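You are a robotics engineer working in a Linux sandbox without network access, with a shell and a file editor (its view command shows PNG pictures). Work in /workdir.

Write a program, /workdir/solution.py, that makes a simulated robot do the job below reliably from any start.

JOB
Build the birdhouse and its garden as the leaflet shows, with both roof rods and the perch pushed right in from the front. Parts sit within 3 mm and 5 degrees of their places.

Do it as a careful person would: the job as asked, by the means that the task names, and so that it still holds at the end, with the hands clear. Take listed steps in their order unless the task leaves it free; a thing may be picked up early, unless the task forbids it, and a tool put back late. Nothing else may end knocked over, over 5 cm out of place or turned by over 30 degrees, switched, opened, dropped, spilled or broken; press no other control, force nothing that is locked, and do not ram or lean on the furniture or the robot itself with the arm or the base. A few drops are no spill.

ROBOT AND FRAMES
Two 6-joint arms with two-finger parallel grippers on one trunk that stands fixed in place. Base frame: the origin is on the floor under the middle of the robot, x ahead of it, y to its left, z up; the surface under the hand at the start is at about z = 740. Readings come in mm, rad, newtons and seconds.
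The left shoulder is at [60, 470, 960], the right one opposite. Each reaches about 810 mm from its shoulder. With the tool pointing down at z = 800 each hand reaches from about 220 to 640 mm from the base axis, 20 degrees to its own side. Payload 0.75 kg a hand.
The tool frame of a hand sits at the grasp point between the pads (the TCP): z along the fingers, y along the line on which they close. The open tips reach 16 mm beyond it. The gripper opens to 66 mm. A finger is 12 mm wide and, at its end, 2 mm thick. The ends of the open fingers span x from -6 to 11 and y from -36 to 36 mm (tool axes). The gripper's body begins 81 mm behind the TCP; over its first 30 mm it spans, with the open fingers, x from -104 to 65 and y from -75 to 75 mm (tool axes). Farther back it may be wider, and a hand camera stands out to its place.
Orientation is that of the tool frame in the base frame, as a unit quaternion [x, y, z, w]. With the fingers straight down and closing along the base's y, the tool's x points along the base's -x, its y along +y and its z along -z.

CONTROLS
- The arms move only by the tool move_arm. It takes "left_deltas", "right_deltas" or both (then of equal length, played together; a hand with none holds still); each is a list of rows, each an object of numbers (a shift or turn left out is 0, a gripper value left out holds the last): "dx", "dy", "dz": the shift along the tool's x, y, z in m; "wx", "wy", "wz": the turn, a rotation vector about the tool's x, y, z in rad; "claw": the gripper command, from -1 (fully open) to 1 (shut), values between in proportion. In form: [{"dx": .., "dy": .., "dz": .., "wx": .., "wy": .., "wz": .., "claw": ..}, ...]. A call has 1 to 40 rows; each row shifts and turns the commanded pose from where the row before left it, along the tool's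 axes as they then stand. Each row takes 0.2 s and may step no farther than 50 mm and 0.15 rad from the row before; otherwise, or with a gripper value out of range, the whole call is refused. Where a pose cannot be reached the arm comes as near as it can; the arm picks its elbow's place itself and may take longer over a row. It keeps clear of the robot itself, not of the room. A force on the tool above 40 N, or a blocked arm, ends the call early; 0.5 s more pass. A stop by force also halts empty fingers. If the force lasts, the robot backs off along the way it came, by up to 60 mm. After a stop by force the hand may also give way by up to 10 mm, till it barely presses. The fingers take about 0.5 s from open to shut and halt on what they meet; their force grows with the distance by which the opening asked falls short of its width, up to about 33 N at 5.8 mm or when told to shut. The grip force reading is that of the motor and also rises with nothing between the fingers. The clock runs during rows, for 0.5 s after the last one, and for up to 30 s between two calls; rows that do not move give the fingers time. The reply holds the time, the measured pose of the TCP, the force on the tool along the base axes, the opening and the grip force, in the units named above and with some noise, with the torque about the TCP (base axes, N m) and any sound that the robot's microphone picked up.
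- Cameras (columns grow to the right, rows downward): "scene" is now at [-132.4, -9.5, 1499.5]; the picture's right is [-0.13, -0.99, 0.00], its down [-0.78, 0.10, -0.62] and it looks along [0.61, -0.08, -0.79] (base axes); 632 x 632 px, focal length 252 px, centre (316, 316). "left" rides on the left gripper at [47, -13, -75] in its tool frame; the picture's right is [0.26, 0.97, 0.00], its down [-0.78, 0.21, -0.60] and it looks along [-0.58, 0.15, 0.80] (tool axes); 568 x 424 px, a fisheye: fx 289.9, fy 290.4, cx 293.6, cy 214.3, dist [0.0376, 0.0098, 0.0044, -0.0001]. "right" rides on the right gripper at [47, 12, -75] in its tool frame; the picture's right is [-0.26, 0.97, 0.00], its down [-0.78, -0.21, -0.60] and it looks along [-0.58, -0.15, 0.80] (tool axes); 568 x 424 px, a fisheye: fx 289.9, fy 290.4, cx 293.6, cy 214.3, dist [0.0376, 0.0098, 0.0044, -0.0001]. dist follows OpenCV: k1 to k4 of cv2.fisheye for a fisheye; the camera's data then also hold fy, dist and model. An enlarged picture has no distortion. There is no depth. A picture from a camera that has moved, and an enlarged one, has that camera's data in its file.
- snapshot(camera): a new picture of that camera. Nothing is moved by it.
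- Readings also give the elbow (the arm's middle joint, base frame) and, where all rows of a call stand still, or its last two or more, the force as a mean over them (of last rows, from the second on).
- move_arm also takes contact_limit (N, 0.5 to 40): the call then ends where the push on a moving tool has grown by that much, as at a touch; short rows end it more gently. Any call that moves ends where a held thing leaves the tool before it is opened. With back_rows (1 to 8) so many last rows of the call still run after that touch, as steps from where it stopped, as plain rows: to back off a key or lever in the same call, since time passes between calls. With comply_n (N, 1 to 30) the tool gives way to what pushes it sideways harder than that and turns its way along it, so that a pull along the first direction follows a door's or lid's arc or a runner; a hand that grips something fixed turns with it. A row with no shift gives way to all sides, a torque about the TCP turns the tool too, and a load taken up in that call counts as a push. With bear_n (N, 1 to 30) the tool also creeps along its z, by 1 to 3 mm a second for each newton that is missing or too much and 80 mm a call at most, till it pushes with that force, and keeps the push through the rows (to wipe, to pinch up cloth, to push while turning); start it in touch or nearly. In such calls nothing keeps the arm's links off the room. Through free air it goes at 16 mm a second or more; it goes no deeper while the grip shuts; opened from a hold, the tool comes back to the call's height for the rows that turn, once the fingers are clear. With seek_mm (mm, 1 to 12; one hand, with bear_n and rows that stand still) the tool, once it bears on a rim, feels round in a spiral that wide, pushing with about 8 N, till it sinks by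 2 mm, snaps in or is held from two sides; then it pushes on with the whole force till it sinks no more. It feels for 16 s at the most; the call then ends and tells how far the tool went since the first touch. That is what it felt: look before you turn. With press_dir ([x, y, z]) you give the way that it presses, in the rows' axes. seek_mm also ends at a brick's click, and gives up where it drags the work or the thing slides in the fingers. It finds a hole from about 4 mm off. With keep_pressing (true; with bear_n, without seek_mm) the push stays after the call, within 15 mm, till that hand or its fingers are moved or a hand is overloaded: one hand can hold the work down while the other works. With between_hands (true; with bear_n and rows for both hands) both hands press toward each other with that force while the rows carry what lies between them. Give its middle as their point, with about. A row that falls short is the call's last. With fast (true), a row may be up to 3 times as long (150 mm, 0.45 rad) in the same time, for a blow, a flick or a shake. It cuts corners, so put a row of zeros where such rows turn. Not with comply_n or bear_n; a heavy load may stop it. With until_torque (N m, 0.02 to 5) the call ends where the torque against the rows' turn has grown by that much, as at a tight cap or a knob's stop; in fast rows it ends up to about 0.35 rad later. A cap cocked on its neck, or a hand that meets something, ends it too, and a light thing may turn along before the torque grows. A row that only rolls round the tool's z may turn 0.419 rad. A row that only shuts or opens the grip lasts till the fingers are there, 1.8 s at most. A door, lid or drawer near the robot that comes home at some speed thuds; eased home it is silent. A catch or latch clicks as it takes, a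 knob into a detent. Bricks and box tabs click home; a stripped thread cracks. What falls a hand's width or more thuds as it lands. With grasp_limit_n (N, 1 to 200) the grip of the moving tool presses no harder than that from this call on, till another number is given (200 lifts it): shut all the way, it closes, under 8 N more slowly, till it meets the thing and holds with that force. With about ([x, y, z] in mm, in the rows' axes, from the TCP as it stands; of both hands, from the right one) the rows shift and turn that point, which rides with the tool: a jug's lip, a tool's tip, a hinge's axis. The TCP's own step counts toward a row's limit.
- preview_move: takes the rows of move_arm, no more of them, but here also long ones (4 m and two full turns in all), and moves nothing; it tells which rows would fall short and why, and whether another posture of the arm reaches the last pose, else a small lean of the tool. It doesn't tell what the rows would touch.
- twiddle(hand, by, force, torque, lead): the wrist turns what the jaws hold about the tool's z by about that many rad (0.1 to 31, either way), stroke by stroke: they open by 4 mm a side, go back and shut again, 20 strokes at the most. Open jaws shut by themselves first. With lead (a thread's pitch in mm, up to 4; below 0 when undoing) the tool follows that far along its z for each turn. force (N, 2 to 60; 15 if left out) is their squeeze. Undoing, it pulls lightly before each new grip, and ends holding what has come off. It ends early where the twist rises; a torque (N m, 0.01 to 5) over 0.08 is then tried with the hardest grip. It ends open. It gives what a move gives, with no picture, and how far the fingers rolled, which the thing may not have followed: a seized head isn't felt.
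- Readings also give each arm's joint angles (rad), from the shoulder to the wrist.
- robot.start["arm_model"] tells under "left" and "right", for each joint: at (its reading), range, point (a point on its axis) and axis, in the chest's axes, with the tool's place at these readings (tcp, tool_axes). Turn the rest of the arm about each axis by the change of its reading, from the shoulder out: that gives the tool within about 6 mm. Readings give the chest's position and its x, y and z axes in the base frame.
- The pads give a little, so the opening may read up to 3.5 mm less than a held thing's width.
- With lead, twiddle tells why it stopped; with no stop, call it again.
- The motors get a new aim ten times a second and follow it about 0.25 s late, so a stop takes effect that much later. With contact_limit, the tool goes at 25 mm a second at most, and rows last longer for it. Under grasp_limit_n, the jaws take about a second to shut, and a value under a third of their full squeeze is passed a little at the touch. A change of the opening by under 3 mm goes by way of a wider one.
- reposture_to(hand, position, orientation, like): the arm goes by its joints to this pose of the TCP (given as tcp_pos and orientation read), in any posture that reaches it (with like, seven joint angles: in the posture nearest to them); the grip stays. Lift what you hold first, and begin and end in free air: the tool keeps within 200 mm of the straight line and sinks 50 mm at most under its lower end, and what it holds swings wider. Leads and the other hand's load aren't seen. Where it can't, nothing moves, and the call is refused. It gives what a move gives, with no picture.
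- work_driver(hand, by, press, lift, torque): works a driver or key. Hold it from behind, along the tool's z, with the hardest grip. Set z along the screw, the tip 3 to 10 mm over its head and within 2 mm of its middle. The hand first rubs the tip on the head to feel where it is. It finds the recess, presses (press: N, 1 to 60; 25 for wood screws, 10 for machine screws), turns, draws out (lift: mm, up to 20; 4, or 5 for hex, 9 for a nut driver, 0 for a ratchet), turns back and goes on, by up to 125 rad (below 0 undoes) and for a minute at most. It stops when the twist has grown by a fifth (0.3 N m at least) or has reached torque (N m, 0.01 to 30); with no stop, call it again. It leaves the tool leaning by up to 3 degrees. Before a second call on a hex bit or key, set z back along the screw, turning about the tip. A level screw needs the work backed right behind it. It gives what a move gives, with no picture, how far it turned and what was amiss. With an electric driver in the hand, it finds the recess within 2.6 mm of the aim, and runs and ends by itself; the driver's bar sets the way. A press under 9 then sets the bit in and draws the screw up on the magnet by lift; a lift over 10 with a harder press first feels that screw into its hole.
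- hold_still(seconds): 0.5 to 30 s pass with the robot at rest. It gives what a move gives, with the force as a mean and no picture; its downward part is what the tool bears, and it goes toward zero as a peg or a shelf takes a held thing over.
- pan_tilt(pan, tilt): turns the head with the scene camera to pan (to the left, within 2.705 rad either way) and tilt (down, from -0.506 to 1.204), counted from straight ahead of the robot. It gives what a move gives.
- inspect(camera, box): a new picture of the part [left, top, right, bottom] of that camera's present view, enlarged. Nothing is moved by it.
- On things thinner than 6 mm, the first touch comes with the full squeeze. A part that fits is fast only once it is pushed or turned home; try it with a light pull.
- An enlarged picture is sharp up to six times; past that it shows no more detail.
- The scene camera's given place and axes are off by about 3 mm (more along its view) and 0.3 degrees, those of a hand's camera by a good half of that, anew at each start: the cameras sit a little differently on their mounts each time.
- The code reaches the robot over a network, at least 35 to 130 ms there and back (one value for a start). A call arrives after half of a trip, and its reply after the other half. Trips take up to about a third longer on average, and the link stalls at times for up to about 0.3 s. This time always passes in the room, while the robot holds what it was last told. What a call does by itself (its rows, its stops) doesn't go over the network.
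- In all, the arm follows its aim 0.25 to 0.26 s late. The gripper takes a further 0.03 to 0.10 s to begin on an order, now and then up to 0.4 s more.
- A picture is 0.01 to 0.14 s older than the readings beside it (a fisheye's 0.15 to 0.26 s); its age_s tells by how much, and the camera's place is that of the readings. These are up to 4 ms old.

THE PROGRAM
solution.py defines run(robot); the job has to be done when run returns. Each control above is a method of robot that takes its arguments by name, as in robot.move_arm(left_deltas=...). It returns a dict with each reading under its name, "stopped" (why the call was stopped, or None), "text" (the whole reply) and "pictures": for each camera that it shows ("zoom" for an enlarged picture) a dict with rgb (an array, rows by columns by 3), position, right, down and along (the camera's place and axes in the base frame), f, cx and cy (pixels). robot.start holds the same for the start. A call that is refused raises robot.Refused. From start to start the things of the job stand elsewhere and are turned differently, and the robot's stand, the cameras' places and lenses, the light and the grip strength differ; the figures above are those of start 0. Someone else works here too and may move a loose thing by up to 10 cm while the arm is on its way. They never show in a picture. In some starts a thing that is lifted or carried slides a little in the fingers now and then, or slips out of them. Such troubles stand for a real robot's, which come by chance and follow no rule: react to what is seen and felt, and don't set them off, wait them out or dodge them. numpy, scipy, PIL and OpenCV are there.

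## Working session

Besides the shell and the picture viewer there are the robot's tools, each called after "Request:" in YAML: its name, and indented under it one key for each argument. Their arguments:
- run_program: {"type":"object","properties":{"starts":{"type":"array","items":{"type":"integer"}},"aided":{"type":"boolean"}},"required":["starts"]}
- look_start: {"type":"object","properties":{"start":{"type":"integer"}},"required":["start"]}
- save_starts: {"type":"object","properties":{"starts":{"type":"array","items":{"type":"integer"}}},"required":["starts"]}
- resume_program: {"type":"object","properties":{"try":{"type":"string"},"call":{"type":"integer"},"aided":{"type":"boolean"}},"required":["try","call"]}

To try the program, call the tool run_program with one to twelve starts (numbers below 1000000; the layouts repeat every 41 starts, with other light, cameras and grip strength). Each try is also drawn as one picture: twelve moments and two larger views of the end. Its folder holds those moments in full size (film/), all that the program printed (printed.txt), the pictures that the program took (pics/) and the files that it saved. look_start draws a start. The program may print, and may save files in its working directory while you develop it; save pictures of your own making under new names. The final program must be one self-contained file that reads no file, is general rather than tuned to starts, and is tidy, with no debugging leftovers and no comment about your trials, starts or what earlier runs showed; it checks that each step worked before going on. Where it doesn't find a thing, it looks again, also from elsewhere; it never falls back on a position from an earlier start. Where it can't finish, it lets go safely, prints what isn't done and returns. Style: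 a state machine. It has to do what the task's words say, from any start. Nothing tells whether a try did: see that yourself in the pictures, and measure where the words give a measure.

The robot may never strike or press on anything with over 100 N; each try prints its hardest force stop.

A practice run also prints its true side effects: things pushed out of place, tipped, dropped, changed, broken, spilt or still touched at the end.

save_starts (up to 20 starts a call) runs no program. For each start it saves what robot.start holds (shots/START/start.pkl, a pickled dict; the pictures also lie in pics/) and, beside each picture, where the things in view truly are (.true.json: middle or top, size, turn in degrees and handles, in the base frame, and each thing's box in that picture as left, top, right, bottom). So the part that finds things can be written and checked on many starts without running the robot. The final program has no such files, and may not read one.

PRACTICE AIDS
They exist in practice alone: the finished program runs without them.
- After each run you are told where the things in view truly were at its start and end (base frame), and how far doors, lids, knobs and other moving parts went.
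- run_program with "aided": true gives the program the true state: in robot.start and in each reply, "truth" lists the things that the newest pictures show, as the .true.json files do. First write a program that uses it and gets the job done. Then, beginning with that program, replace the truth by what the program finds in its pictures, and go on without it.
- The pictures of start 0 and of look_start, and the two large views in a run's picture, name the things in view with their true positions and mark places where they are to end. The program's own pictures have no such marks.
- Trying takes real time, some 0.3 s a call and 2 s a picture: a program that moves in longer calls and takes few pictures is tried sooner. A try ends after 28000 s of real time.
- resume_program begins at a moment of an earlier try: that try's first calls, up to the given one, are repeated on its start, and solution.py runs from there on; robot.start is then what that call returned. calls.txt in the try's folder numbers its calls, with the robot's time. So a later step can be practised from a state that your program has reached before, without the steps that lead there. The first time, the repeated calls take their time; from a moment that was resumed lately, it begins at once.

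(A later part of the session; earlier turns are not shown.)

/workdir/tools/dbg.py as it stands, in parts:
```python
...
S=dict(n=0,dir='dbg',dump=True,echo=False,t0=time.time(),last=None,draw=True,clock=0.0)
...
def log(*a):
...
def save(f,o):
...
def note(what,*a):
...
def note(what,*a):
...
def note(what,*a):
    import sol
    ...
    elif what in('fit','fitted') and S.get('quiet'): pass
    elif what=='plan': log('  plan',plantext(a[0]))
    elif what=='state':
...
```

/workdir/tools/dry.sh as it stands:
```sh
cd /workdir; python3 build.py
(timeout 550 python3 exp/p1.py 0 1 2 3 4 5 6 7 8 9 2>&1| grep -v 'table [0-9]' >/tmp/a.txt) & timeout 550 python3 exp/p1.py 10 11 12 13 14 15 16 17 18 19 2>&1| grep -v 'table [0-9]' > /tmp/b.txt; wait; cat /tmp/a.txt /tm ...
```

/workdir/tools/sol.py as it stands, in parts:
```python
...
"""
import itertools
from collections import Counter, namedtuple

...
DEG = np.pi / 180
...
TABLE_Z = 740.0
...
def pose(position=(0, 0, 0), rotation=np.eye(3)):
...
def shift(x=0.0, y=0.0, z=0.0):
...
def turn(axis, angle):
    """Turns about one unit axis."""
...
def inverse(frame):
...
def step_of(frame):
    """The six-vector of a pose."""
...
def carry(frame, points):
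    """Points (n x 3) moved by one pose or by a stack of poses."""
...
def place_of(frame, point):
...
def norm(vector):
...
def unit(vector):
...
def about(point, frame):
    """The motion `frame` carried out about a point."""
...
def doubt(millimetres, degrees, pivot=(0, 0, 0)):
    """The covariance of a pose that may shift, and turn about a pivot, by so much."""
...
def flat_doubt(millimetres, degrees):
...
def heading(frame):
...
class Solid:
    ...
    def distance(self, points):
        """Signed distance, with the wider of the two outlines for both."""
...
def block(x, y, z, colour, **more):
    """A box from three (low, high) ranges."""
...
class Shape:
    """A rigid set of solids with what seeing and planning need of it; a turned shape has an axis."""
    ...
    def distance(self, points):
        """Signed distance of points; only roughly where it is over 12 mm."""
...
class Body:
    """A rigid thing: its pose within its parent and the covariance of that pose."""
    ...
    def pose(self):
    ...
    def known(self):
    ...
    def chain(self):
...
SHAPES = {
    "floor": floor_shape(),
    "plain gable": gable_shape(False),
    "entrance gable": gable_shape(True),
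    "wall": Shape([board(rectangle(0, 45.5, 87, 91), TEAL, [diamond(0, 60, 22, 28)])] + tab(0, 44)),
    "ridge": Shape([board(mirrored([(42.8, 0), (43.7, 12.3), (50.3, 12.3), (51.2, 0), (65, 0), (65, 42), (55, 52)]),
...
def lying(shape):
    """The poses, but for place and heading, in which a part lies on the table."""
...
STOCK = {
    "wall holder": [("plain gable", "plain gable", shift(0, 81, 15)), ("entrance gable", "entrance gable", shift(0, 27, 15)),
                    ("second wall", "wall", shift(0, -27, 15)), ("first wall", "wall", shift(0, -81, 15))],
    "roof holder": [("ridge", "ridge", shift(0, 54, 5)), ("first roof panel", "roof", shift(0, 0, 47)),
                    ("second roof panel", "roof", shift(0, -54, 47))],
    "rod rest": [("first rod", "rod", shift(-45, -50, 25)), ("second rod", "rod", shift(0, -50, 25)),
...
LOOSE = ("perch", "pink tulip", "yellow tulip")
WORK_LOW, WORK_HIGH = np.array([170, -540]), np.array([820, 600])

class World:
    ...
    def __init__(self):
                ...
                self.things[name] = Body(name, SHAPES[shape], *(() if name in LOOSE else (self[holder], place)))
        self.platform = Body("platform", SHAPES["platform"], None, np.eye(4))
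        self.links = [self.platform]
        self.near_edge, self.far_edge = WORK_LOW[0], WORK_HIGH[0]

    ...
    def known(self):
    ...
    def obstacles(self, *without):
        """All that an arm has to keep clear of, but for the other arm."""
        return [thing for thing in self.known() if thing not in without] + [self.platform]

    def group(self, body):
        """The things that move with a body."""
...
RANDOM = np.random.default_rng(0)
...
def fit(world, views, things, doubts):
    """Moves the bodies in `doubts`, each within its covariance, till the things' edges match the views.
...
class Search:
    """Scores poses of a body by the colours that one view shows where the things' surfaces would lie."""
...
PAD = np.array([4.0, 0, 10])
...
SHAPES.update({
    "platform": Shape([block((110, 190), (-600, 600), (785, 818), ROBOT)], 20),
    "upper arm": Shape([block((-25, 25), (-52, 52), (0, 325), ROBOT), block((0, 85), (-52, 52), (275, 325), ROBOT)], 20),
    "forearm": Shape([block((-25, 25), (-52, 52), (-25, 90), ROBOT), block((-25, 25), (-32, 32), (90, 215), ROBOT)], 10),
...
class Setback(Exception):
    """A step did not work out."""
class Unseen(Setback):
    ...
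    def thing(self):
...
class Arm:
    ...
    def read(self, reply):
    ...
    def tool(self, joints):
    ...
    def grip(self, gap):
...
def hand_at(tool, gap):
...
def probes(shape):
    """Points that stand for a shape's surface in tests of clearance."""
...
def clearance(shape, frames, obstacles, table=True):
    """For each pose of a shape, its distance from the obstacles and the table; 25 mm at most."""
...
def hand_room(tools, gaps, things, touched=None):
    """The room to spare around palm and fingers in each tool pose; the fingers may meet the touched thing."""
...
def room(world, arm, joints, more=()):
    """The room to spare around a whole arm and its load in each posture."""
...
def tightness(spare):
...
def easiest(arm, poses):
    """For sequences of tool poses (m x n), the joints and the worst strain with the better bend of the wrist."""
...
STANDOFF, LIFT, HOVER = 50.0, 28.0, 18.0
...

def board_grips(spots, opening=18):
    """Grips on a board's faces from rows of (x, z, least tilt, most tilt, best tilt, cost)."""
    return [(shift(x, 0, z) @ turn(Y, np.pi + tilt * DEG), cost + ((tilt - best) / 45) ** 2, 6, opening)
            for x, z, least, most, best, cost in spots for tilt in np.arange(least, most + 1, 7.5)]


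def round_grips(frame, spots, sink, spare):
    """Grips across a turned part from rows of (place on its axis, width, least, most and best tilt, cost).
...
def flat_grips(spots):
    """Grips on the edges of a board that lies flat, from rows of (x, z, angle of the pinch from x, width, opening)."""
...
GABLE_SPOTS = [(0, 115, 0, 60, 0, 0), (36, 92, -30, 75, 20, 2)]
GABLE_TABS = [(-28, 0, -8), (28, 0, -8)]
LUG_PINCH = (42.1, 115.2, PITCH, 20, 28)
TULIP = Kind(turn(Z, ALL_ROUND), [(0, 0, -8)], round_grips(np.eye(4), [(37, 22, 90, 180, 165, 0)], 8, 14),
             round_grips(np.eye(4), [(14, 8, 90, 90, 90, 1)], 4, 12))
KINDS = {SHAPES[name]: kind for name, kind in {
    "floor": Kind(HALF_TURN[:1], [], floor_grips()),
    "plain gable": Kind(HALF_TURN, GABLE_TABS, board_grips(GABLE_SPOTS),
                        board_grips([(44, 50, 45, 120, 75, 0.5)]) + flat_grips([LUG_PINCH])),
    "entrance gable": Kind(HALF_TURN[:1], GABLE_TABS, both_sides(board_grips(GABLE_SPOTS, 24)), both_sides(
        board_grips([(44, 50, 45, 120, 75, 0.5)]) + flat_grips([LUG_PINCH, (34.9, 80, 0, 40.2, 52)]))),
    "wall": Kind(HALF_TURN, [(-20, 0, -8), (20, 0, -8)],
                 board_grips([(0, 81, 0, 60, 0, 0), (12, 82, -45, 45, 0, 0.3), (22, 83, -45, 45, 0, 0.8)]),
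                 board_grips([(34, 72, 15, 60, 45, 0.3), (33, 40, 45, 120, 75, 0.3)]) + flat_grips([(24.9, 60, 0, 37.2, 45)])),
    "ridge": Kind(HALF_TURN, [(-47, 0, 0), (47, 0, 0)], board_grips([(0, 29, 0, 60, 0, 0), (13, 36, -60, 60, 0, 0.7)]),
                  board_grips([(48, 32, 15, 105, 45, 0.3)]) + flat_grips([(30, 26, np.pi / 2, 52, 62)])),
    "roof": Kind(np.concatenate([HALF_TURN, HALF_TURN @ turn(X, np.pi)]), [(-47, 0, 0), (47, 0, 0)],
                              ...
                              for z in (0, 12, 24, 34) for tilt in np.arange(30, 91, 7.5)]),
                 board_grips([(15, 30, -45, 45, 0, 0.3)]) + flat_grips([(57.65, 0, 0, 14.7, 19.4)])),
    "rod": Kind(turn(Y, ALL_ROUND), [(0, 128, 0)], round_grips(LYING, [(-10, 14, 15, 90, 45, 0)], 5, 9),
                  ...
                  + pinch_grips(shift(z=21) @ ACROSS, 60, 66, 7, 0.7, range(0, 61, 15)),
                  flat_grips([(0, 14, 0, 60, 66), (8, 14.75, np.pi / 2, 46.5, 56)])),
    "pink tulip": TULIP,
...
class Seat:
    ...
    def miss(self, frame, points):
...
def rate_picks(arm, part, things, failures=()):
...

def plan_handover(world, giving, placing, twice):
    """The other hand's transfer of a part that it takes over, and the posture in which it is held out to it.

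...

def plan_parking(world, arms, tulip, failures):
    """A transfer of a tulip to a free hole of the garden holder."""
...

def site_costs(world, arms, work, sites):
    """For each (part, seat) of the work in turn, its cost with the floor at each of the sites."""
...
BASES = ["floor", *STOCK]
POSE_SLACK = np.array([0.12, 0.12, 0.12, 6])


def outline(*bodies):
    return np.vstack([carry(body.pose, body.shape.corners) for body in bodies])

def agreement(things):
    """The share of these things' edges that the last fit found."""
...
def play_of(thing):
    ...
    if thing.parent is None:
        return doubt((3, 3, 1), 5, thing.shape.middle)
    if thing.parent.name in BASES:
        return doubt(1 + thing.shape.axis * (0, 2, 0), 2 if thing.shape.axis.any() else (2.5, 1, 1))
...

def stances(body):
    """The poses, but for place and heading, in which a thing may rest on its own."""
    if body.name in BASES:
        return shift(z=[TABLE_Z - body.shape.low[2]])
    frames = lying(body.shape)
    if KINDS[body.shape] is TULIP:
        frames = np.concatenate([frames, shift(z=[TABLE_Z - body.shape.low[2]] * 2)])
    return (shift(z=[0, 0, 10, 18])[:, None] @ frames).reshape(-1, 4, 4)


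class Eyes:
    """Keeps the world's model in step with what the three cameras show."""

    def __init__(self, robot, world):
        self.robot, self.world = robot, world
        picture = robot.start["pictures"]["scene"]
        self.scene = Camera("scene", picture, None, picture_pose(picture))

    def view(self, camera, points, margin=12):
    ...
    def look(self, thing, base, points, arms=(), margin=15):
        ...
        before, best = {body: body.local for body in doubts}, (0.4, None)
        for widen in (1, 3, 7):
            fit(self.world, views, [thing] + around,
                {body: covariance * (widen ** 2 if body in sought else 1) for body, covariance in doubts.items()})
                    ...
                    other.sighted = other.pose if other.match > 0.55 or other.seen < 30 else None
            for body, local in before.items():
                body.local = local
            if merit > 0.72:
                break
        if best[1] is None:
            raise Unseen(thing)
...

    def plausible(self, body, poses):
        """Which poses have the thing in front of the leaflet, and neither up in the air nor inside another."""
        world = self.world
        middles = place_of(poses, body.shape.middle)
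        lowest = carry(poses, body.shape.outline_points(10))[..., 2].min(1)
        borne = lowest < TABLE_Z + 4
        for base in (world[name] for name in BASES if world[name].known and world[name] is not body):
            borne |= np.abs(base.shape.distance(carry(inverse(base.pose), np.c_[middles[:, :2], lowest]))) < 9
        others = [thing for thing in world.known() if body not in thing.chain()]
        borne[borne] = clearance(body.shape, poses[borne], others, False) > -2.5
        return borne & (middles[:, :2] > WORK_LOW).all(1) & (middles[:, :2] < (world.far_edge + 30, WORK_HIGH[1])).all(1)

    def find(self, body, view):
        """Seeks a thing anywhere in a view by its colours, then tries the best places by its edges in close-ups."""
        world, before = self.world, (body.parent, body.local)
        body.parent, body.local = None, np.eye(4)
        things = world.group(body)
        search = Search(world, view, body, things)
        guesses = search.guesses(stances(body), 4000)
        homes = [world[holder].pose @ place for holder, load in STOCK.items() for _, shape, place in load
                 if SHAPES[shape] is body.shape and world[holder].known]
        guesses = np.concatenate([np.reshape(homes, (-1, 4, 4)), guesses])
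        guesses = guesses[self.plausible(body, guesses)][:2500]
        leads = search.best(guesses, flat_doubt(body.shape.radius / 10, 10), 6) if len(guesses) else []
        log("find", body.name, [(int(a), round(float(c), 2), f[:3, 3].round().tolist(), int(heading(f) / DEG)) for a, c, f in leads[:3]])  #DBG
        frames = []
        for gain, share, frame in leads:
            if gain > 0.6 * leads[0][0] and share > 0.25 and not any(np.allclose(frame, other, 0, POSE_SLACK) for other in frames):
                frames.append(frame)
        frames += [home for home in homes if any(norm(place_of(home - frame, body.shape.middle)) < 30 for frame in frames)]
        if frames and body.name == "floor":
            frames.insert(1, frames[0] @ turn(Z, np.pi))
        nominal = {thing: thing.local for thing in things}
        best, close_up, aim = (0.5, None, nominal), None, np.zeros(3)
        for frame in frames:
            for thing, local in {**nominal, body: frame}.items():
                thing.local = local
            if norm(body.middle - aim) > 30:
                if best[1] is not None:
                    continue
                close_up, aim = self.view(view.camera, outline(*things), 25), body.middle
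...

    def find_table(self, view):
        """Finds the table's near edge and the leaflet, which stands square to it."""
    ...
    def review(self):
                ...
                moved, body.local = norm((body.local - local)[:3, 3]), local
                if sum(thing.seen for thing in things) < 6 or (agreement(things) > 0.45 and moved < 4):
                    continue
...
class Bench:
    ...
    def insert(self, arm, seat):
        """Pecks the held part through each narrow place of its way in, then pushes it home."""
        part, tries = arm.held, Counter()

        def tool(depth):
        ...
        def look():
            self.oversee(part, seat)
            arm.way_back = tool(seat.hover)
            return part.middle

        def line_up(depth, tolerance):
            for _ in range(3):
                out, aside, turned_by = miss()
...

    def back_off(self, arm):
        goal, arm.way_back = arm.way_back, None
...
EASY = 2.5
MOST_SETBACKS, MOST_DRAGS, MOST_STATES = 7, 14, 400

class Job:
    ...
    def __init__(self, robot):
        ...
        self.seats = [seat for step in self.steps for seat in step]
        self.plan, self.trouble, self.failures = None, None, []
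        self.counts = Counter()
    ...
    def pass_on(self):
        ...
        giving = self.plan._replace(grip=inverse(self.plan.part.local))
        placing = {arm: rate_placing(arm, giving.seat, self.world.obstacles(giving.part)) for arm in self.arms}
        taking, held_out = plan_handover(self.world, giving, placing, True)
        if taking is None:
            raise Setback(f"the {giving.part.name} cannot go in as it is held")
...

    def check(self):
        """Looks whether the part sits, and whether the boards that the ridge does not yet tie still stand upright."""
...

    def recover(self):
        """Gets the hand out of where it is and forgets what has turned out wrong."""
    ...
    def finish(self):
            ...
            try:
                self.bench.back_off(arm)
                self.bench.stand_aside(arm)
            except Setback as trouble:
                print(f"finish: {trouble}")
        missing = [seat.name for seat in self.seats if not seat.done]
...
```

View /workdir/v/a.png

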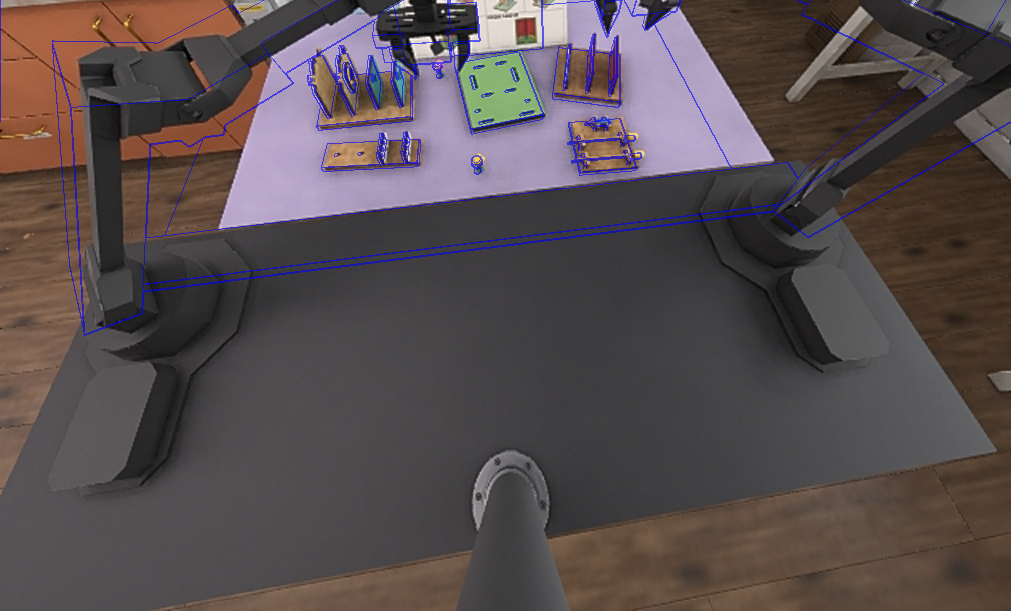

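```bash
cd /workdir && cat > tools/ed.py <<'E'
import os
def path(f): return '/workdir/'+f if '.' in f else f'/workdir/src/{f}.py'
def sub(f,a,b,n=1):
    f=path(f);s=open(f).read(); assert s.count(a)>=1,(f,a); assert n==0 or s.count(a)==1,('many',f,a); open(f,'w').write(s.replace(a,b))
def cut(f,a,b,new):
    f=path(f);s=open(f).read();i=s.index(a);j=s.index(b,i) if b else len(s);open(f,'w').write(s[:i]+new+s[j:])
E
sed -i 's/block((-220, -115), (-60, 60), (818, 1300), ROBOT)/block((-230, -175), (-30, 30), (818, 1300), ROBOT)/; s/block((-15, 135), (395, 545), (818, 900)/block((-25, 145), (385, 555), (818, 900)/; s/block((-15, 135), (-545, -395), (818, 900)/block((-25, 145), (-555, -385), (818, 900)/' /tmp/e.py && python3 /tmp/e.py && cat > /tmp/e.py <<'E'
import sys; sys.path.insert(0,'tools')
from ed import *
cut('f_plan','def plan_handover(','def plan_parking(','''def rate_partners(kind, hold, opening):
    """For each grip and twin the cost of taking a part with it from a hand that has it by this hold."""
    tools, gaps = MEETINGS[0] @ kind.grips.reshape(-1, 4, 4), np.repeat(kind.openings, len(kind.twins))
    spare = np.where(kind.grips[..., :3, 2] @ hold[:3, 2] < 0.75, 25.0, 0).ravel()
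    for own, other in ((0, 0), (25, 0), (0, 25)):
        live = spare > 3.6
        giver = hand_at(MEETINGS[0] @ hold @ shift(z=-other), opening)
        spare[live] = np.minimum(spare[live], hand_room(tools[live] @ shift(z=-own), gaps[live], giver))
    return HANDOVER_COST + kind.costs[:, None] + tightness(spare / 2 - 1.5).reshape(len(kind.costs), -1)


@functools.cache
def spare_partners(kind):
    """The costs of passing a part from each spare grip to each grip."""
    return np.array([rate_partners(kind, hold, opening).min(1)
                     for hold, opening in zip(kind.grips[kind.spare, 0], kind.openings[kind.spare])])


def rate_holds(world, arms, part, seat):
    """For each arm and grip the cost of getting a part from there into its seat, maybe by handovers."""
    kind = KINDS[part.shape]
    costs = {arm: rate_placing(arm, seat, world.obstacles(part)) for arm in arms}
    for arm in 2 * arms:
        costs[arm][kind.spare] = (spare_partners(kind) + costs[arm.other]).min(1)
    return costs


def plan_handover(world, giving, holds):
    """The other hand's transfer of a part that it takes over, and the posture in which it is held out to it."""
    part, taker = giving.part, giving.arm.other
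    kind = KINDS[part.shape]
    costs = rate_partners(kind, giving.grip, giving.opening) + holds[taker][:, None]
    for index in best_few(costs, 12):
        taking = transfer(costs[index], taker, part, giving.seat, index, 1)
        cost, held_out, posture = plan_meeting(giving.arm, giving.grip, taking.grip, taking.opening, world.obstacles(part))
        if cost < 2:
            return taking._replace(flip=np.sign(posture[4]), passes_on=kind.spare[index[0]]), held_out
    return None, None


def plan_relay(world, arms, part, seat, failures):
    """The cheapest pick of a part that goes to its seat by way of the other hand."""
    holds, plans = rate_holds(world, arms, part, seat), []
    for arm in arms:
        costs, flips = rate_picks(arm, part, world.obstacles(), failures)
        costs[costs > costs.min(1, keepdims=True)] = np.inf
        spare = KINDS[part.shape].spare[:, None]
        for index in best_few(np.where(spare, costs + holds[arm][:, None], np.inf), 3) + best_few(np.where(spare, np.inf, costs), 8):
            pick = transfer(costs[index], arm, part, seat, index, flips[index])
            taking = plan_handover(world, pick, holds)[0]
            if taking is not None:
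                plans.append(pick._replace(cost=pick.cost + taking.cost, passes_on=True))
    return cheapest(plans)


''')
sub('a_geometry','import itertools\n','import functools\nimport itertools\n')
sub('i_job','''        placing = {arm: rate_placing(arm, giving.seat, self.world.obstacles(giving.part)) for arm in self.arms}
        taking, held_out = plan_handover(self.world, giving, placing, True)
''','''        taking, held_out = plan_handover(self.world, giving, rate_holds(self.world, self.arms, giving.part, giving.seat))
''')
sub('f_plan','''board_grips([(44, 50, 45, 120, 75, 0.5)]) + flat_grips([LUG_PINCH])''','''board_grips(GABLE_SIDES, step=15) + flat_grips([LUG_PINCH])''')
sub('f_plan','''board_grips([(44, 50, 45, 120, 75, 0.5)]) + flat_grips([LUG_PINCH, (''','''board_grips(GABLE_SIDES, step=15) + flat_grips([LUG_PINCH, (''')
sub('f_plan','''GABLE_TABS = ''','''GABLE_SIDES = [(44, 50, 45, 120, 75, 0.5)]
GABLE_TABS = ''')
sub('f_plan','def board_grips(spots, opening=18):','def board_grips(spots, opening=18, step=7.5):')
sub('f_plan','np.arange(least, most + 1, 7.5)]\n\n\ndef round','np.arange(least, most + 1, step)]\n\n\ndef round')
sub('f_plan','board_grips([(34, 72, 15, 60, 45, 0.3), (33, 40, 45, 120, 75, 0.3)])','board_grips([(34, 72, 15, 60, 45, 0.3), (33, 40, 45, 120, 90, 0.3)], step=15)')
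sub('f_plan','board_grips([(48, 32, 15, 105, 45, 0.3)])','board_grips([(48, 32, 15, 135, 75, 0.3)], step=15)')
sub('f_plan','board_grips([(15, 30, -45, 45, 0, 0.3)])','board_grips([(15, 30, -45, 45, 0, 0.3)], step=15)')
sub('f_plan','''                  flat_grips([(0, 14, 0, 60, 66), (8, 14.75''','''                  board_grips([(23, 8, 105, 150, 120, 0.5)], step=15) + flat_grips([(0, 14, 0, 60, 66), (8, 14.75''')
E
python3 /tmp/e.py; bash tools/dry.sh
```

```text
0 (500,-69,-83):  !routepick: the right arm has no clear way
 [6s]
1 (515,57,175):  !routepick: the right arm has no clear way
 [5s]
2 (537,28,-73):  !routepick: the right arm has no clear way
 [4s]
3 (552,-62,-90):  !routepick: the right arm has no clear way
 [4s]
4 (543,51,-77):  !routearrange: the right arm has no clear way
 [4s]
5 (547,-16,-110):  !routepick: the right arm has no clear way
 [5s]
6 (457,7,-91):  !routearrange: the right arm has no clear way
 [4s]
7 (456,54,83):  !routearrange: the right arm has no clear way
 [4s]
8 (365,-10,12):  !routearrange: the right arm has no clear way
 [5s]
9 (468,115,-99):  !routearrange: the right arm has no clear way
 [4s]
10 (556,99,-179):  !routearrange: the right arm has no clear way
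 [6s]
11 (541,-31,-87):  !routepick: the right arm has no clear way
 [4s]
12 (410,39,162):  !routearrange: the right arm has no clear way
 [5s]
13 (455,62,-99):  !routearrange: the right arm has no clear way
 [4s]
14 (526,0,-90):  !routepick: the right arm has no clear way
 [4s]
15 (463,-68,-99):  !routearrange: the left arm has no clear way
 [4s]
16 (434,88,-90):  !routearrange: the right arm has no clear way
 [4s]
17 (537,74,-104):  !routepick: the right arm has no clear way
 [4s]
18 (503,-35,-92):  !routepick: the right arm has no clear way
 [5s]
19 (461,-27,-104):  !routearrange: the left arm has no clear way
 [4s]
```

```bash
cd /workdir && V=2 timeout 300 python3 exp/p1.py 0 2>&1 | cut -c1-200 | tail -5; cat > /tmp/a.py <<'E'
import sys; sys.path.insert(0,'tools')
from sol import *
print(SHAPES['platform'].distance(np.array([[100,0,830],[100,0,900],[100,0,1200],[195,0,900],[205,0,900],[230,0,900],[0,0,1320.]])))
E
python3 /tmp/a.py
```

```text
   travel right [-0.45 -0.45  1.95  0.    1.45  0.  ] [ 0.    0.55  1.21  0.75  1.57 -1.74] [ 294. -583. 1081.] [ 535. -331.  988.] 66.0
[   7    0]   route short by 11.91 [ 4.17 15.  ]
pick: the right arm has no clear way
[   7    0] SETBACK pick the right arm has no clear way
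 [6s]
[ 12.   82.  275.   82.3  15.   40.   20. ]
```

```bash
cd /workdir && cat > /tmp/e.py <<'E'
import sys; sys.path.insert(0,'tools')
from ed import *
cut('e_arm','    "platform": Shape(','    "upper arm"','''    "deck": Shape([block((-220, 190), (-600, 600), (770, 818), ROBOT)], 50),
    "mast": Shape([block((-230, -175), (-30, 30), (818, 1400), ROBOT)], 50),
    "shoulder": Shape([block((-25, 145), (-85, 85), (818, 900), ROBOT)], 50),
''')
sub('c_world','''        self.platform = Body("platform", SHAPES["platform"], None, np.eye(4))
        self.links = [self.platform]
''','''        self.trunk = [Body(name, SHAPES[name], None, shift(y=y))
                      for name, y in (("deck", 0), ("mast", 0), ("shoulder", 470), ("shoulder", -470))]
        self.links = list(self.trunk)
''')
sub('c_world','+ [self.platform]','+ self.trunk')
sub('f_plan','thing.name == "platform"','thing.name == "deck"')
E
python3 /tmp/e.py; bash tools/dry.sh
```

```text
0 (500,-69,-83): GHl0.0 DRAGr8(340,11,-83) BGl0.1 FGl0.0 LWl0.0 RWl2.7 Rr0.2 RRPr0.5 LRPr0.9 RRr0.0 LRr0.9 >r4.1 Pl3.4 PTl0.1 YTl1.3 LFl1.6 RFl1.9 [30s]
1 (515,57,175): GHl0.0 GHl0.0 DRAGl9(355,37,-80) BGl0.0 FGl0.0 LWl0.0 RWl1.4 Rr0.5 RRPr0.6 LRPr1.2 RRr0.0 LRr0.9 >r4.1 Pl3.4 PTl0.1 YTl0.7 LFl1.9 RFl1.9 [25s]
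2 (537,28,-73): GHl0.0 DRAGl5(437,68,-87) BGl0.4 FGl0.0 LWl0.3 RWl2.0 DRAGl3(437,8,-87) Rr0.9 RRPr1.1 LRPr1.5 RRr0.0 LRr0.9 Pr1.4 PTl0.4 YTl0.4 LFl0.9 RFl1.3 [19s]
3 (552,-62,-90): GHl0.0 GHl0.4 DRAGr6(432,-22,-90) BGl1.2 FGl0.2 LWl2.4 >l11.5 >r10.4 >l7.1 RWr3.8 Rr0.5 RRPr0.6 LRPr1.2 RRr0.0 LRr0.5 Pr2.2 PTl0.1 YTl0.6 LFl0.9 RFl2.0 [27s]
4 (543,51,-77): DRAGl8(383,31,-91) BGl0.3 FGl0.0 LWl0.2 RWl1.9 Rr1.4 LRPr0.8 DRAGr1(403,31,-76) RRPr0.5 RRr0.4 LRr0.6 DRAGr2(403,71,-91) Pr2.6 PTl0.1 YTl0.1 LFl1.3 RFl1.3 [21s]
5 (547,-16,-110): GHl0.0 GHl0.0 DRAGr8(387,44,-80) BGl0.1 FGl0.1 LWl0.2 RWl2.2 Rr0.8 RRPr1.0 LRPr1.4 RRr0.1 LRr1.0 Pr1.0 PTl0.1 YTl0.4 RFl1.3 LFl1.8 [22s]
6 (457,7,-91): DRAGl6(337,7,-91) BGl0.1 FGl0.0 LWl0.0 RWl2.0 Rr0.2 LRPr0.8 RRPr2.0 RRr0.0 LRr1.0 >r4.0 Pl3.4 PTl0.1 YTl0.4 LFl1.2 RFl1.9 [18s]
7 (456,54,83): DRAGl9(436,54,-6) BGl0.1 FGl0.1 LWl0.2 RWl1.1 Rr1.3 LRPr0.4 RRPr0.9 RRr0.1 LRr0.8 DRAGl3(476,34,-51) DRAGr2(476,74,-82) >r5.8 Pl3.3 PTl0.1 YTl0.1 LFl1.1 RFl1.3 [20s]
8 (365,-10,12): DRAGl6(345,50,-78) BGl0.0 FGl0.0 LWl0.0 RWl0.9 Rr0.6 RRPr0.7 LRPr1.2 RRr0.0 LRr1.0 >r4.0 Pl3.4 YTl0.3 PTl1.9 LFl1.9 RFl1.9 [19s]
9 (468,115,-99): DRAGl5(368,95,-39) BGl0.0 FGl0.0 LWl0.0 RWl0.2 Rr0.9 LRPr0.4 RRPr0.4 LRr0.0 RRr0.0 DRAGr4(408,95,-99) >r3.7 Pl3.2 PTl0.1 YTl0.1 LFl1.1 RFl1.3 [19s]
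10 (556,99,-179): GHl0.0 DRAGl8(396,79,-74) BGl0.0 FGl0.0 LWl0.0 RWl1.1 Rr1.4 RRPr0.7 LRPr1.2 RRr0.6 LRr1.0 >r3.8 Pl3.2 PTl0.1 YTl0.1 RFl1.3 LFl1.6 [26s]
11 (541,-31,-87): GHl0.0 DRAGr8(381,-51,-87) BGl0.9 FGl0.2 LWl2.1 >l3.6 RWr3.2 Rr0.1 RRPr1.1 LRPr1.8 RRr0.0 LRr0.4 Pr1.1 PTl0.1 LFl0.9 YTl1.0 >l11.2 >r11.1 >l7.4 RFr3.9 [27s]
12 (410,39,162): DRAGl8(350,59,-78) BGl0.0 FGl0.0 LWl0.0 RWl0.7 Rr0.8 RRPr0.5 LRPr1.2 RRr0.0 LRr1.0 >r4.1 Pl3.5 PTl0.1 YTl0.1 LFl1.9 RFl1.9 [18s]
13 (455,62,-99): DRAGl5(355,62,-84) BGl0.0 FGl0.0 LWl0.0 RWl0.7 Rr1.0 LRPr1.1 RRPr2.3 RRr0.0 LRr1.0 >r7.3 Pl4.8 PTl0.1 YTl0.1 LFl1.5 RFl1.9 [17s]
14 (526,0,-90): GHl0.0 DRAGl7(386,40,-90) BGl0.2 FGl0.0 LWl0.1 RWl1.8 Rr1.1 LRPr0.7 DRAGr2(386,0,-90) RRPr1.2 RRr0.0 LRr1.0 Pr2.1 PTl0.1 YTl0.4 LFl0.9 RFl1.9 [20s]
15 (463,-68,-99): DRAGr6(343,-8,-99) BGl0.4 FGl0.0 LWl0.3 RWl2.9 Rr0.2 LRPr1.6 RRPr2.5 RRr0.0 LRr1.0 Pr1.4 PTl0.1 YTl0.1 LFl0.9 RFl1.9 [17s]
16 (434,88,-90): DRAGl3(374,88,-60) BGl0.0 FGl0.0 LWl0.0 RWl0.6 Rr1.0 RRPr0.4 LRPr0.9 RRr0.3 LRr0.5 DRAGr1(374,88,-75) DRAGr1(374,88,-90) Pr2.7 YTl0.1 PTl0.1 LFl1.0 RFl1.9 [21s]
17 (537,74,-104): GHl0.0 DRAGl6(417,114,-44) BGl0.0 FGl0.0 LWl0.0 RWl1.4 Rr1.9 RRPr0.4 LRPr0.9 RRr0.0 LRr0.0 DRAGr4(417,94,-104) >r5.5 Pl3.7 YTl0.1 PTl0.2 LFl1.1 RFl1.3 [22s]
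18 (503,-35,-92): GHl0.0 DRAGr6(383,-35,-92) BGl0.8 FGl0.2 LWl1.2 >l5.9 RWr3.7 Rr0.1 RRPr0.6 LRPr1.2 RRr0.0 LRr0.6 >r3.9 Pl3.4 PTl0.1 YTl0.4 LFl0.9 RFl2.9 [25s]
19 (461,-27,-104): DRAGr6(341,33,-89) BGl0.1 FGl0.0 LWl0.0 RWl1.1 Rr0.6 LRPr1.0 RRPr1.6 RRr0.0 LRr1.0 Pr1.4 PTl0.1 YTl0.1 LFl1.4 RFl1.9 [14s]
```

```bash
cd /workdir && cat > /tmp/e.py <<'E'
import sys; sys.path.insert(0,'tools')
from ed import *
sub('g_eyes','''POSE_SLACK = np.array([0.12, 0.12, 0.12, 6])
''','''POSE_SLACK = np.array([0.12, 0.12, 0.12, 6])
# The turns after which a thing looks nearly the same.
LOOK_ALIKES = {"floor": [turn(Z, np.pi)], "perch": [about((0, -20, 0), turn(Z, np.pi))]}
''')
sub('g_eyes','''        return doubt((3, 3, 1), 5, thing.shape.middle)
''','''        return doubt(2.5, 5, thing.shape.middle)
''')
cut('g_eyes','def stances(body)','class Eyes','''def stances(body):
    """The poses, but for place and heading, in which a thing may rest on the table."""
    upright = shift(z=[TABLE_Z - body.shape.low[2]])
    if body.name in BASES:
        return upright
    return np.concatenate([lying(body.shape)] + [upright] * 2 * (KINDS[body.shape] is TULIP))


def propped(body, most_tilt):
    """Stances of a part that are tilted at random, with their lowest point on the table or on a base."""
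    count = 1000
    frames = (turn(X, RANDOM.uniform(0, 1, count) ** 1.5 * most_tilt * DEG) @ turn(Z, RANDOM.uniform(-np.pi, np.pi, count))
              @ RANDOM.choice(stances(body), count))
    levels = TABLE_Z + RANDOM.choice([0, 0, 0, 10, 15, 18], count)
    return shift(z=levels - carry(frames, probes(body.shape))[..., 2].min(1)) @ frames


''')
sub('g_eyes','''        for widen in (1, 3, 7):
            fit(''','''        alike = LOOK_ALIKES.get(thing.name, []) if thing.parent is None and thing is not base else []
        for widen, (index, twist) in itertools.product((1, 3, 7), enumerate([np.eye(4), *alike])):
            if index == 0 and best[0] > 0.72:
                break
            thing.local = thing.local @ twist
            fit(''')
sub('g_eyes','''            if merit > 0.72:
                break
''','')
cut('g_eyes','    def plausible(','    def find_table(','''    def plausible(self, body, poses):
        """Which poses have the thing on the table, and neither up in the air nor inside another."""
        middles = place_of(poses, body.shape.middle)
        gaps = clearance(body.shape, poses, [thing for thing in self.world.known() if body not in thing.chain()], False)
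        resting = middles[:, 2] < place_of(stances(body), body.shape.middle)[:, 2].max() + 4
        sunk = (carry(poses, probes(body.shape))[..., 2].min(1) < TABLE_Z - 3) | (gaps < -2.5)
        return (resting | (gaps < 5)) & ~sunk & ((middles[:, :2] > WORK_LOW) & (middles[:, :2] < WORK_HIGH)).all(1)

    def leads(self, body, view, most_tilt):
        """The poses of a thing that suit the colours in a view best, and its usual places near them."""
        world = self.world
        search = Search(world, view, body, world.group(body))
        guesses = search.guesses(stances(body) if body.name in BASES else propped(body, most_tilt), 12000 if most_tilt else 4000)
        homes = [base.pose @ place for shape, base, place in world.homes if shape is body.shape and base.known]
        guesses = np.concatenate([np.reshape(homes, (-1, 4, 4)), guesses])
        guesses = guesses[self.plausible(body, guesses)][:2500]
        spread = doubt(np.array([1, 1, 0]) * body.shape.radius / 10, (most_tilt / 10, most_tilt / 10, 10))
        leads = search.best(guesses, spread, 6) if len(guesses) else []
        log("find", body.name, [(int(a), round(float(c), 2), f[:3, 3].round().tolist(), int(heading(f) / DEG)) for a, c, f in leads[:3]])  #DBG
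        frames = []
        for gain, share, frame in leads:
            if gain > 0.6 * leads[0][0] and share > 0.25 and not any(np.allclose(frame, other, 0, POSE_SLACK) for other in frames):
                frames.append(frame)
        twins = [frame @ twist for frame in frames[:1] for twist in LOOK_ALIKES.get(body.name, [])]
        return frames + twins + [home for home in homes
                                 if any(norm(place_of(home - frame, body.shape.middle)) < 30 for frame in frames)]

    def find(self, body, view):
        """Seeks a thing anywhere in a view by its colours, then tries the best places by its edges in close-ups."""
        note("find", self, body, view)  #DBG
        before, is_base = (body.parent, body.local), body.name in BASES
        body.parent, body.local = None, np.eye(4)
        things = self.world.group(body)
        nominal = {thing: thing.local for thing in things}
        doubts = {thing: play_of(thing) for thing in things}
        doubts[body] = flat_doubt(body.shape.radius / 25, 3) if is_base else 2 * play_of(body)
        best, close_up, aim = (0.5, None, nominal), None, np.zeros(3)
        for most_tilt in (0,) if is_base else (0, 85):
            for frame in self.leads(body, view, most_tilt) if best[0] < 0.75 else []:
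                restore({**nominal, body: frame})
                if norm(body.middle - aim) > 30:
                    if best[0] > 0.65:
                        continue
                    close_up, aim = self.view(view.camera, outline(*things), 25), body.middle
                fit(self.world, [close_up], things, doubts)
                ray = unit(body.middle - view.camera.pose[:3, 3])
                frames = pose(np.outer([0] if is_base else [0, -3, 3, -6, 6, -9, 9], ray)) @ body.pose
                frames = frames[self.plausible(body, frames)]
                if agreement(things) > best[0] and len(frames):
                    best = (agreement(things), close_up, {**nominal, body: frames[0]})
        restore(best[2])
        if best[1] is None:
            body.parent, body.local = before
        else:  #DBG
            log("found", body.name, body.middle, heading(body.pose) / DEG, best[0])  #DBG
        return best[1]

''')
sub('g_eyes','''def agreement(things):''','''def restore(places):
    for body, local in places.items():
        body.local = local


def agreement(things):''')
sub('g_eyes','''            for body, local in before.items():
                body.local = local
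''','''            restore(before)
''')
sub('g_eyes','''                if sum(thing.seen for thing in things) < 6 or (agreement(things) > 0.45 and moved < 4):''',
'''                seen = sum(thing.seen for thing in things)
                if seen < 6 or (agreement(things) > 0.45 * seen / (seen + 3) and moved < 4):''')
sub('c_world','''        self.trunk = ''','''        self.homes = [(SHAPES[shape], self[holder], place) for holder, load in STOCK.items() for _, shape, place in load]
        self.trunk = ''')
sub('c_world','np.array([820, 600])','np.array([860, 600])')
sub('i_job','''        self.plan, self.trouble, self.failures''','''        self.world.homes += [(seat.shape, seat.base, seat.local) for seat in self.seats]
        self.plan, self.trouble, self.failures''')
# slide check
sub('h_hands','''        part, tries = arm.held, Counter()
''','''        part, tries, hold = arm.held, Counter(), arm.held.local
''')
sub('h_hands','''            self.oversee(part, seat)
            arm.way_back = tool(seat.hover)
''','''            self.oversee(part, seat)
            slide = step_of(about(-PAD, part.local @ inverse(hold)))
            if miss()[0] > seat.gates[0] + 2 and (norm(slide[:3]) > 5 or norm(slide[3:]) > 7 * DEG):
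                raise Setback(f"the {part.name} has slid in the fingers")
            arm.way_back = tool(seat.hover)
''')
sub('h_hands','''    def back_off(self, arm):''','''    def set_down(self, arm):
        self.travel(arm, plan_setting_down(self.world, arm))
        self.let_go(arm, arm.gap + 10)

    def back_off(self, arm):''')
sub('f_plan','''def site_costs(''','''def plan_setting_down(world, arm):
    """The posture that has the held part lowest on a free place of the table."""
    shape = arm.held.shape
    spots = RANDOM.uniform((world.near_edge + 90, -400, 0), (world.far_edge - 90, 480, 0), (len(MEETINGS), 3))
    frames = pose(spots, MEETINGS[:, :3, :3]) @ pose(-shape.middle)
    frames = shift(z=TABLE_Z + 2 - carry(frames, probes(shape))[..., 2].min(1)) @ frames
    joints, costs = easiest(arm, frames[:, None] @ inverse(arm.held.local) @ shift(z=[0, -STANDOFF]))
    costs += place_of(frames, shape.middle)[:, 2] / 10 - clearance(shape, frames, world.obstacles(arm.held), False) / 2
    costs[room(world, arm, joints[:, 0]) < 1] = np.inf
    if not np.isfinite(costs).any():
        raise Setback(f"there is no place to set the {arm.held.name} down")
    return joints[np.argmin(costs), 0]


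def site_costs(''')
cut('i_job','    def check(self):','    def recover(self):','''    def measure(self, seat, millimetres, degrees):
        """Looks whether a seat's part sits within these bounds; if not, the seat is open again."""
        seat.done = False
        self.bench.oversee(seat.part, seat)
        if seat.holds(seat.part.pose, millimetres, degrees):
            seat.part.local, seat.done = seat.local, True

    def check(self):
        """Looks whether the part sits, and whether the boards that the ridge does not yet tie still stand upright."""
        seat, self.plan = self.plan.seat, None
        if seat not in self.seats:
            self.bench.oversee(seat.part, seat)
            return self.choose
        standing = self.seats[:4] if seat in self.seats[:4] else []
        self.measure(seat, 2, 1.5 if standing else 3.5)
        if not seat.done:
            raise Setback(f"the {seat.name} does not sit right")
        log("DONE", seat.name)  #DBG
        self.counts["setbacks"], self.bearable = 0, EASY
        for other in [other for other in standing if other.done and other is not seat]:
            if other.part.sighted is None or not other.holds(other.part.sighted, 2, 1.5):
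                self.measure(other, 2, 1.5)
                log("LEANS", other.name, not other.done)  #DBG
        return self.choose

    def verify(self):
        """Measures every part of the finished house; those that others do not lock can still be put right."""
        for arm in sorted(self.arms, key=lambda arm: norm(arm.hand.pose[:3, 3] - self.world["floor"].middle)):
            self.bench.watch(arm)
        for seat in reversed(self.seats):
            with contextlib.suppress(Unseen):
                self.measure(seat, 2.5, 4.2)
            if not seat.done and seat in self.seats[FIRST_ROD:]:
                return self.choose
        return None

''')
sub('i_job','''                self.bench.back_off(arm)
                self.bench.stand_aside(arm)''','''                self.bench.back_off(arm)
                if arm.held is not None:
                    self.bench.set_down(arm)
                self.bench.stand_aside(arm)''')
sub('i_job','MOST_SETBACKS, MOST_DRAGS, MOST_STATES = 7, 14, 400','FIRST_ROD = 7\nMOST_SETBACKS, MOST_DRAGS, MOST_STATES = 9, 14, 400')
sub('a_geometry','import functools\n','import contextlib\nimport functools\n')
sub('tools/dbg.py',"    elif what=='plan':","    elif what=='find':\n        S['nf']=S.get('nf',0)+1\n        if S['dump']: os.makedirs(S['dir'],exist_ok=True);save('%s/find_%03d_%d.pkl'%(S['dir'],S['n']+1,S['nf']),a)\n    elif what=='plan':")
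E
python3 /tmp/e.py; python3 build.py; ls exp; grep -n "def " exp/*.py | grep -i -E "inspect|surv" | head
```

```text
aim.py
cal1.pkl
cal1.py
cal2.py
dev.py
dith.py
e1.py
f1.py
h1.py
m1.py
m2.py
m3.py
m4.py
n1.py
n2.py
n3.py
outline.py
outline2.py
p1.py
p2.py
sag.py
sagfit.py
t1.py
t2.py
t3.py
t4.py
t5.py
t6.py
t7.py
```

```bash
cd /workdir && timeout 300 python3 exp/p1.py 13 2>&1 | tail -3 | cut -c1-250; python3 build.py exp/dev.py 4800; rm -rf runs/00* runs/01[0-7]*
```

```text
13 (455,62,-99): DRAGl5(355,62,-84) BGl0.0 FGl0.0 LWl0.0 RWl0.7 Rr1.0 LRPr1.1 RRPr2.3 RRr0.0 LRr1.0 >r7.3 Pl4.8 PTl0.1 YTl0.1 LFl1.5 RFl1.9 [20s]
```

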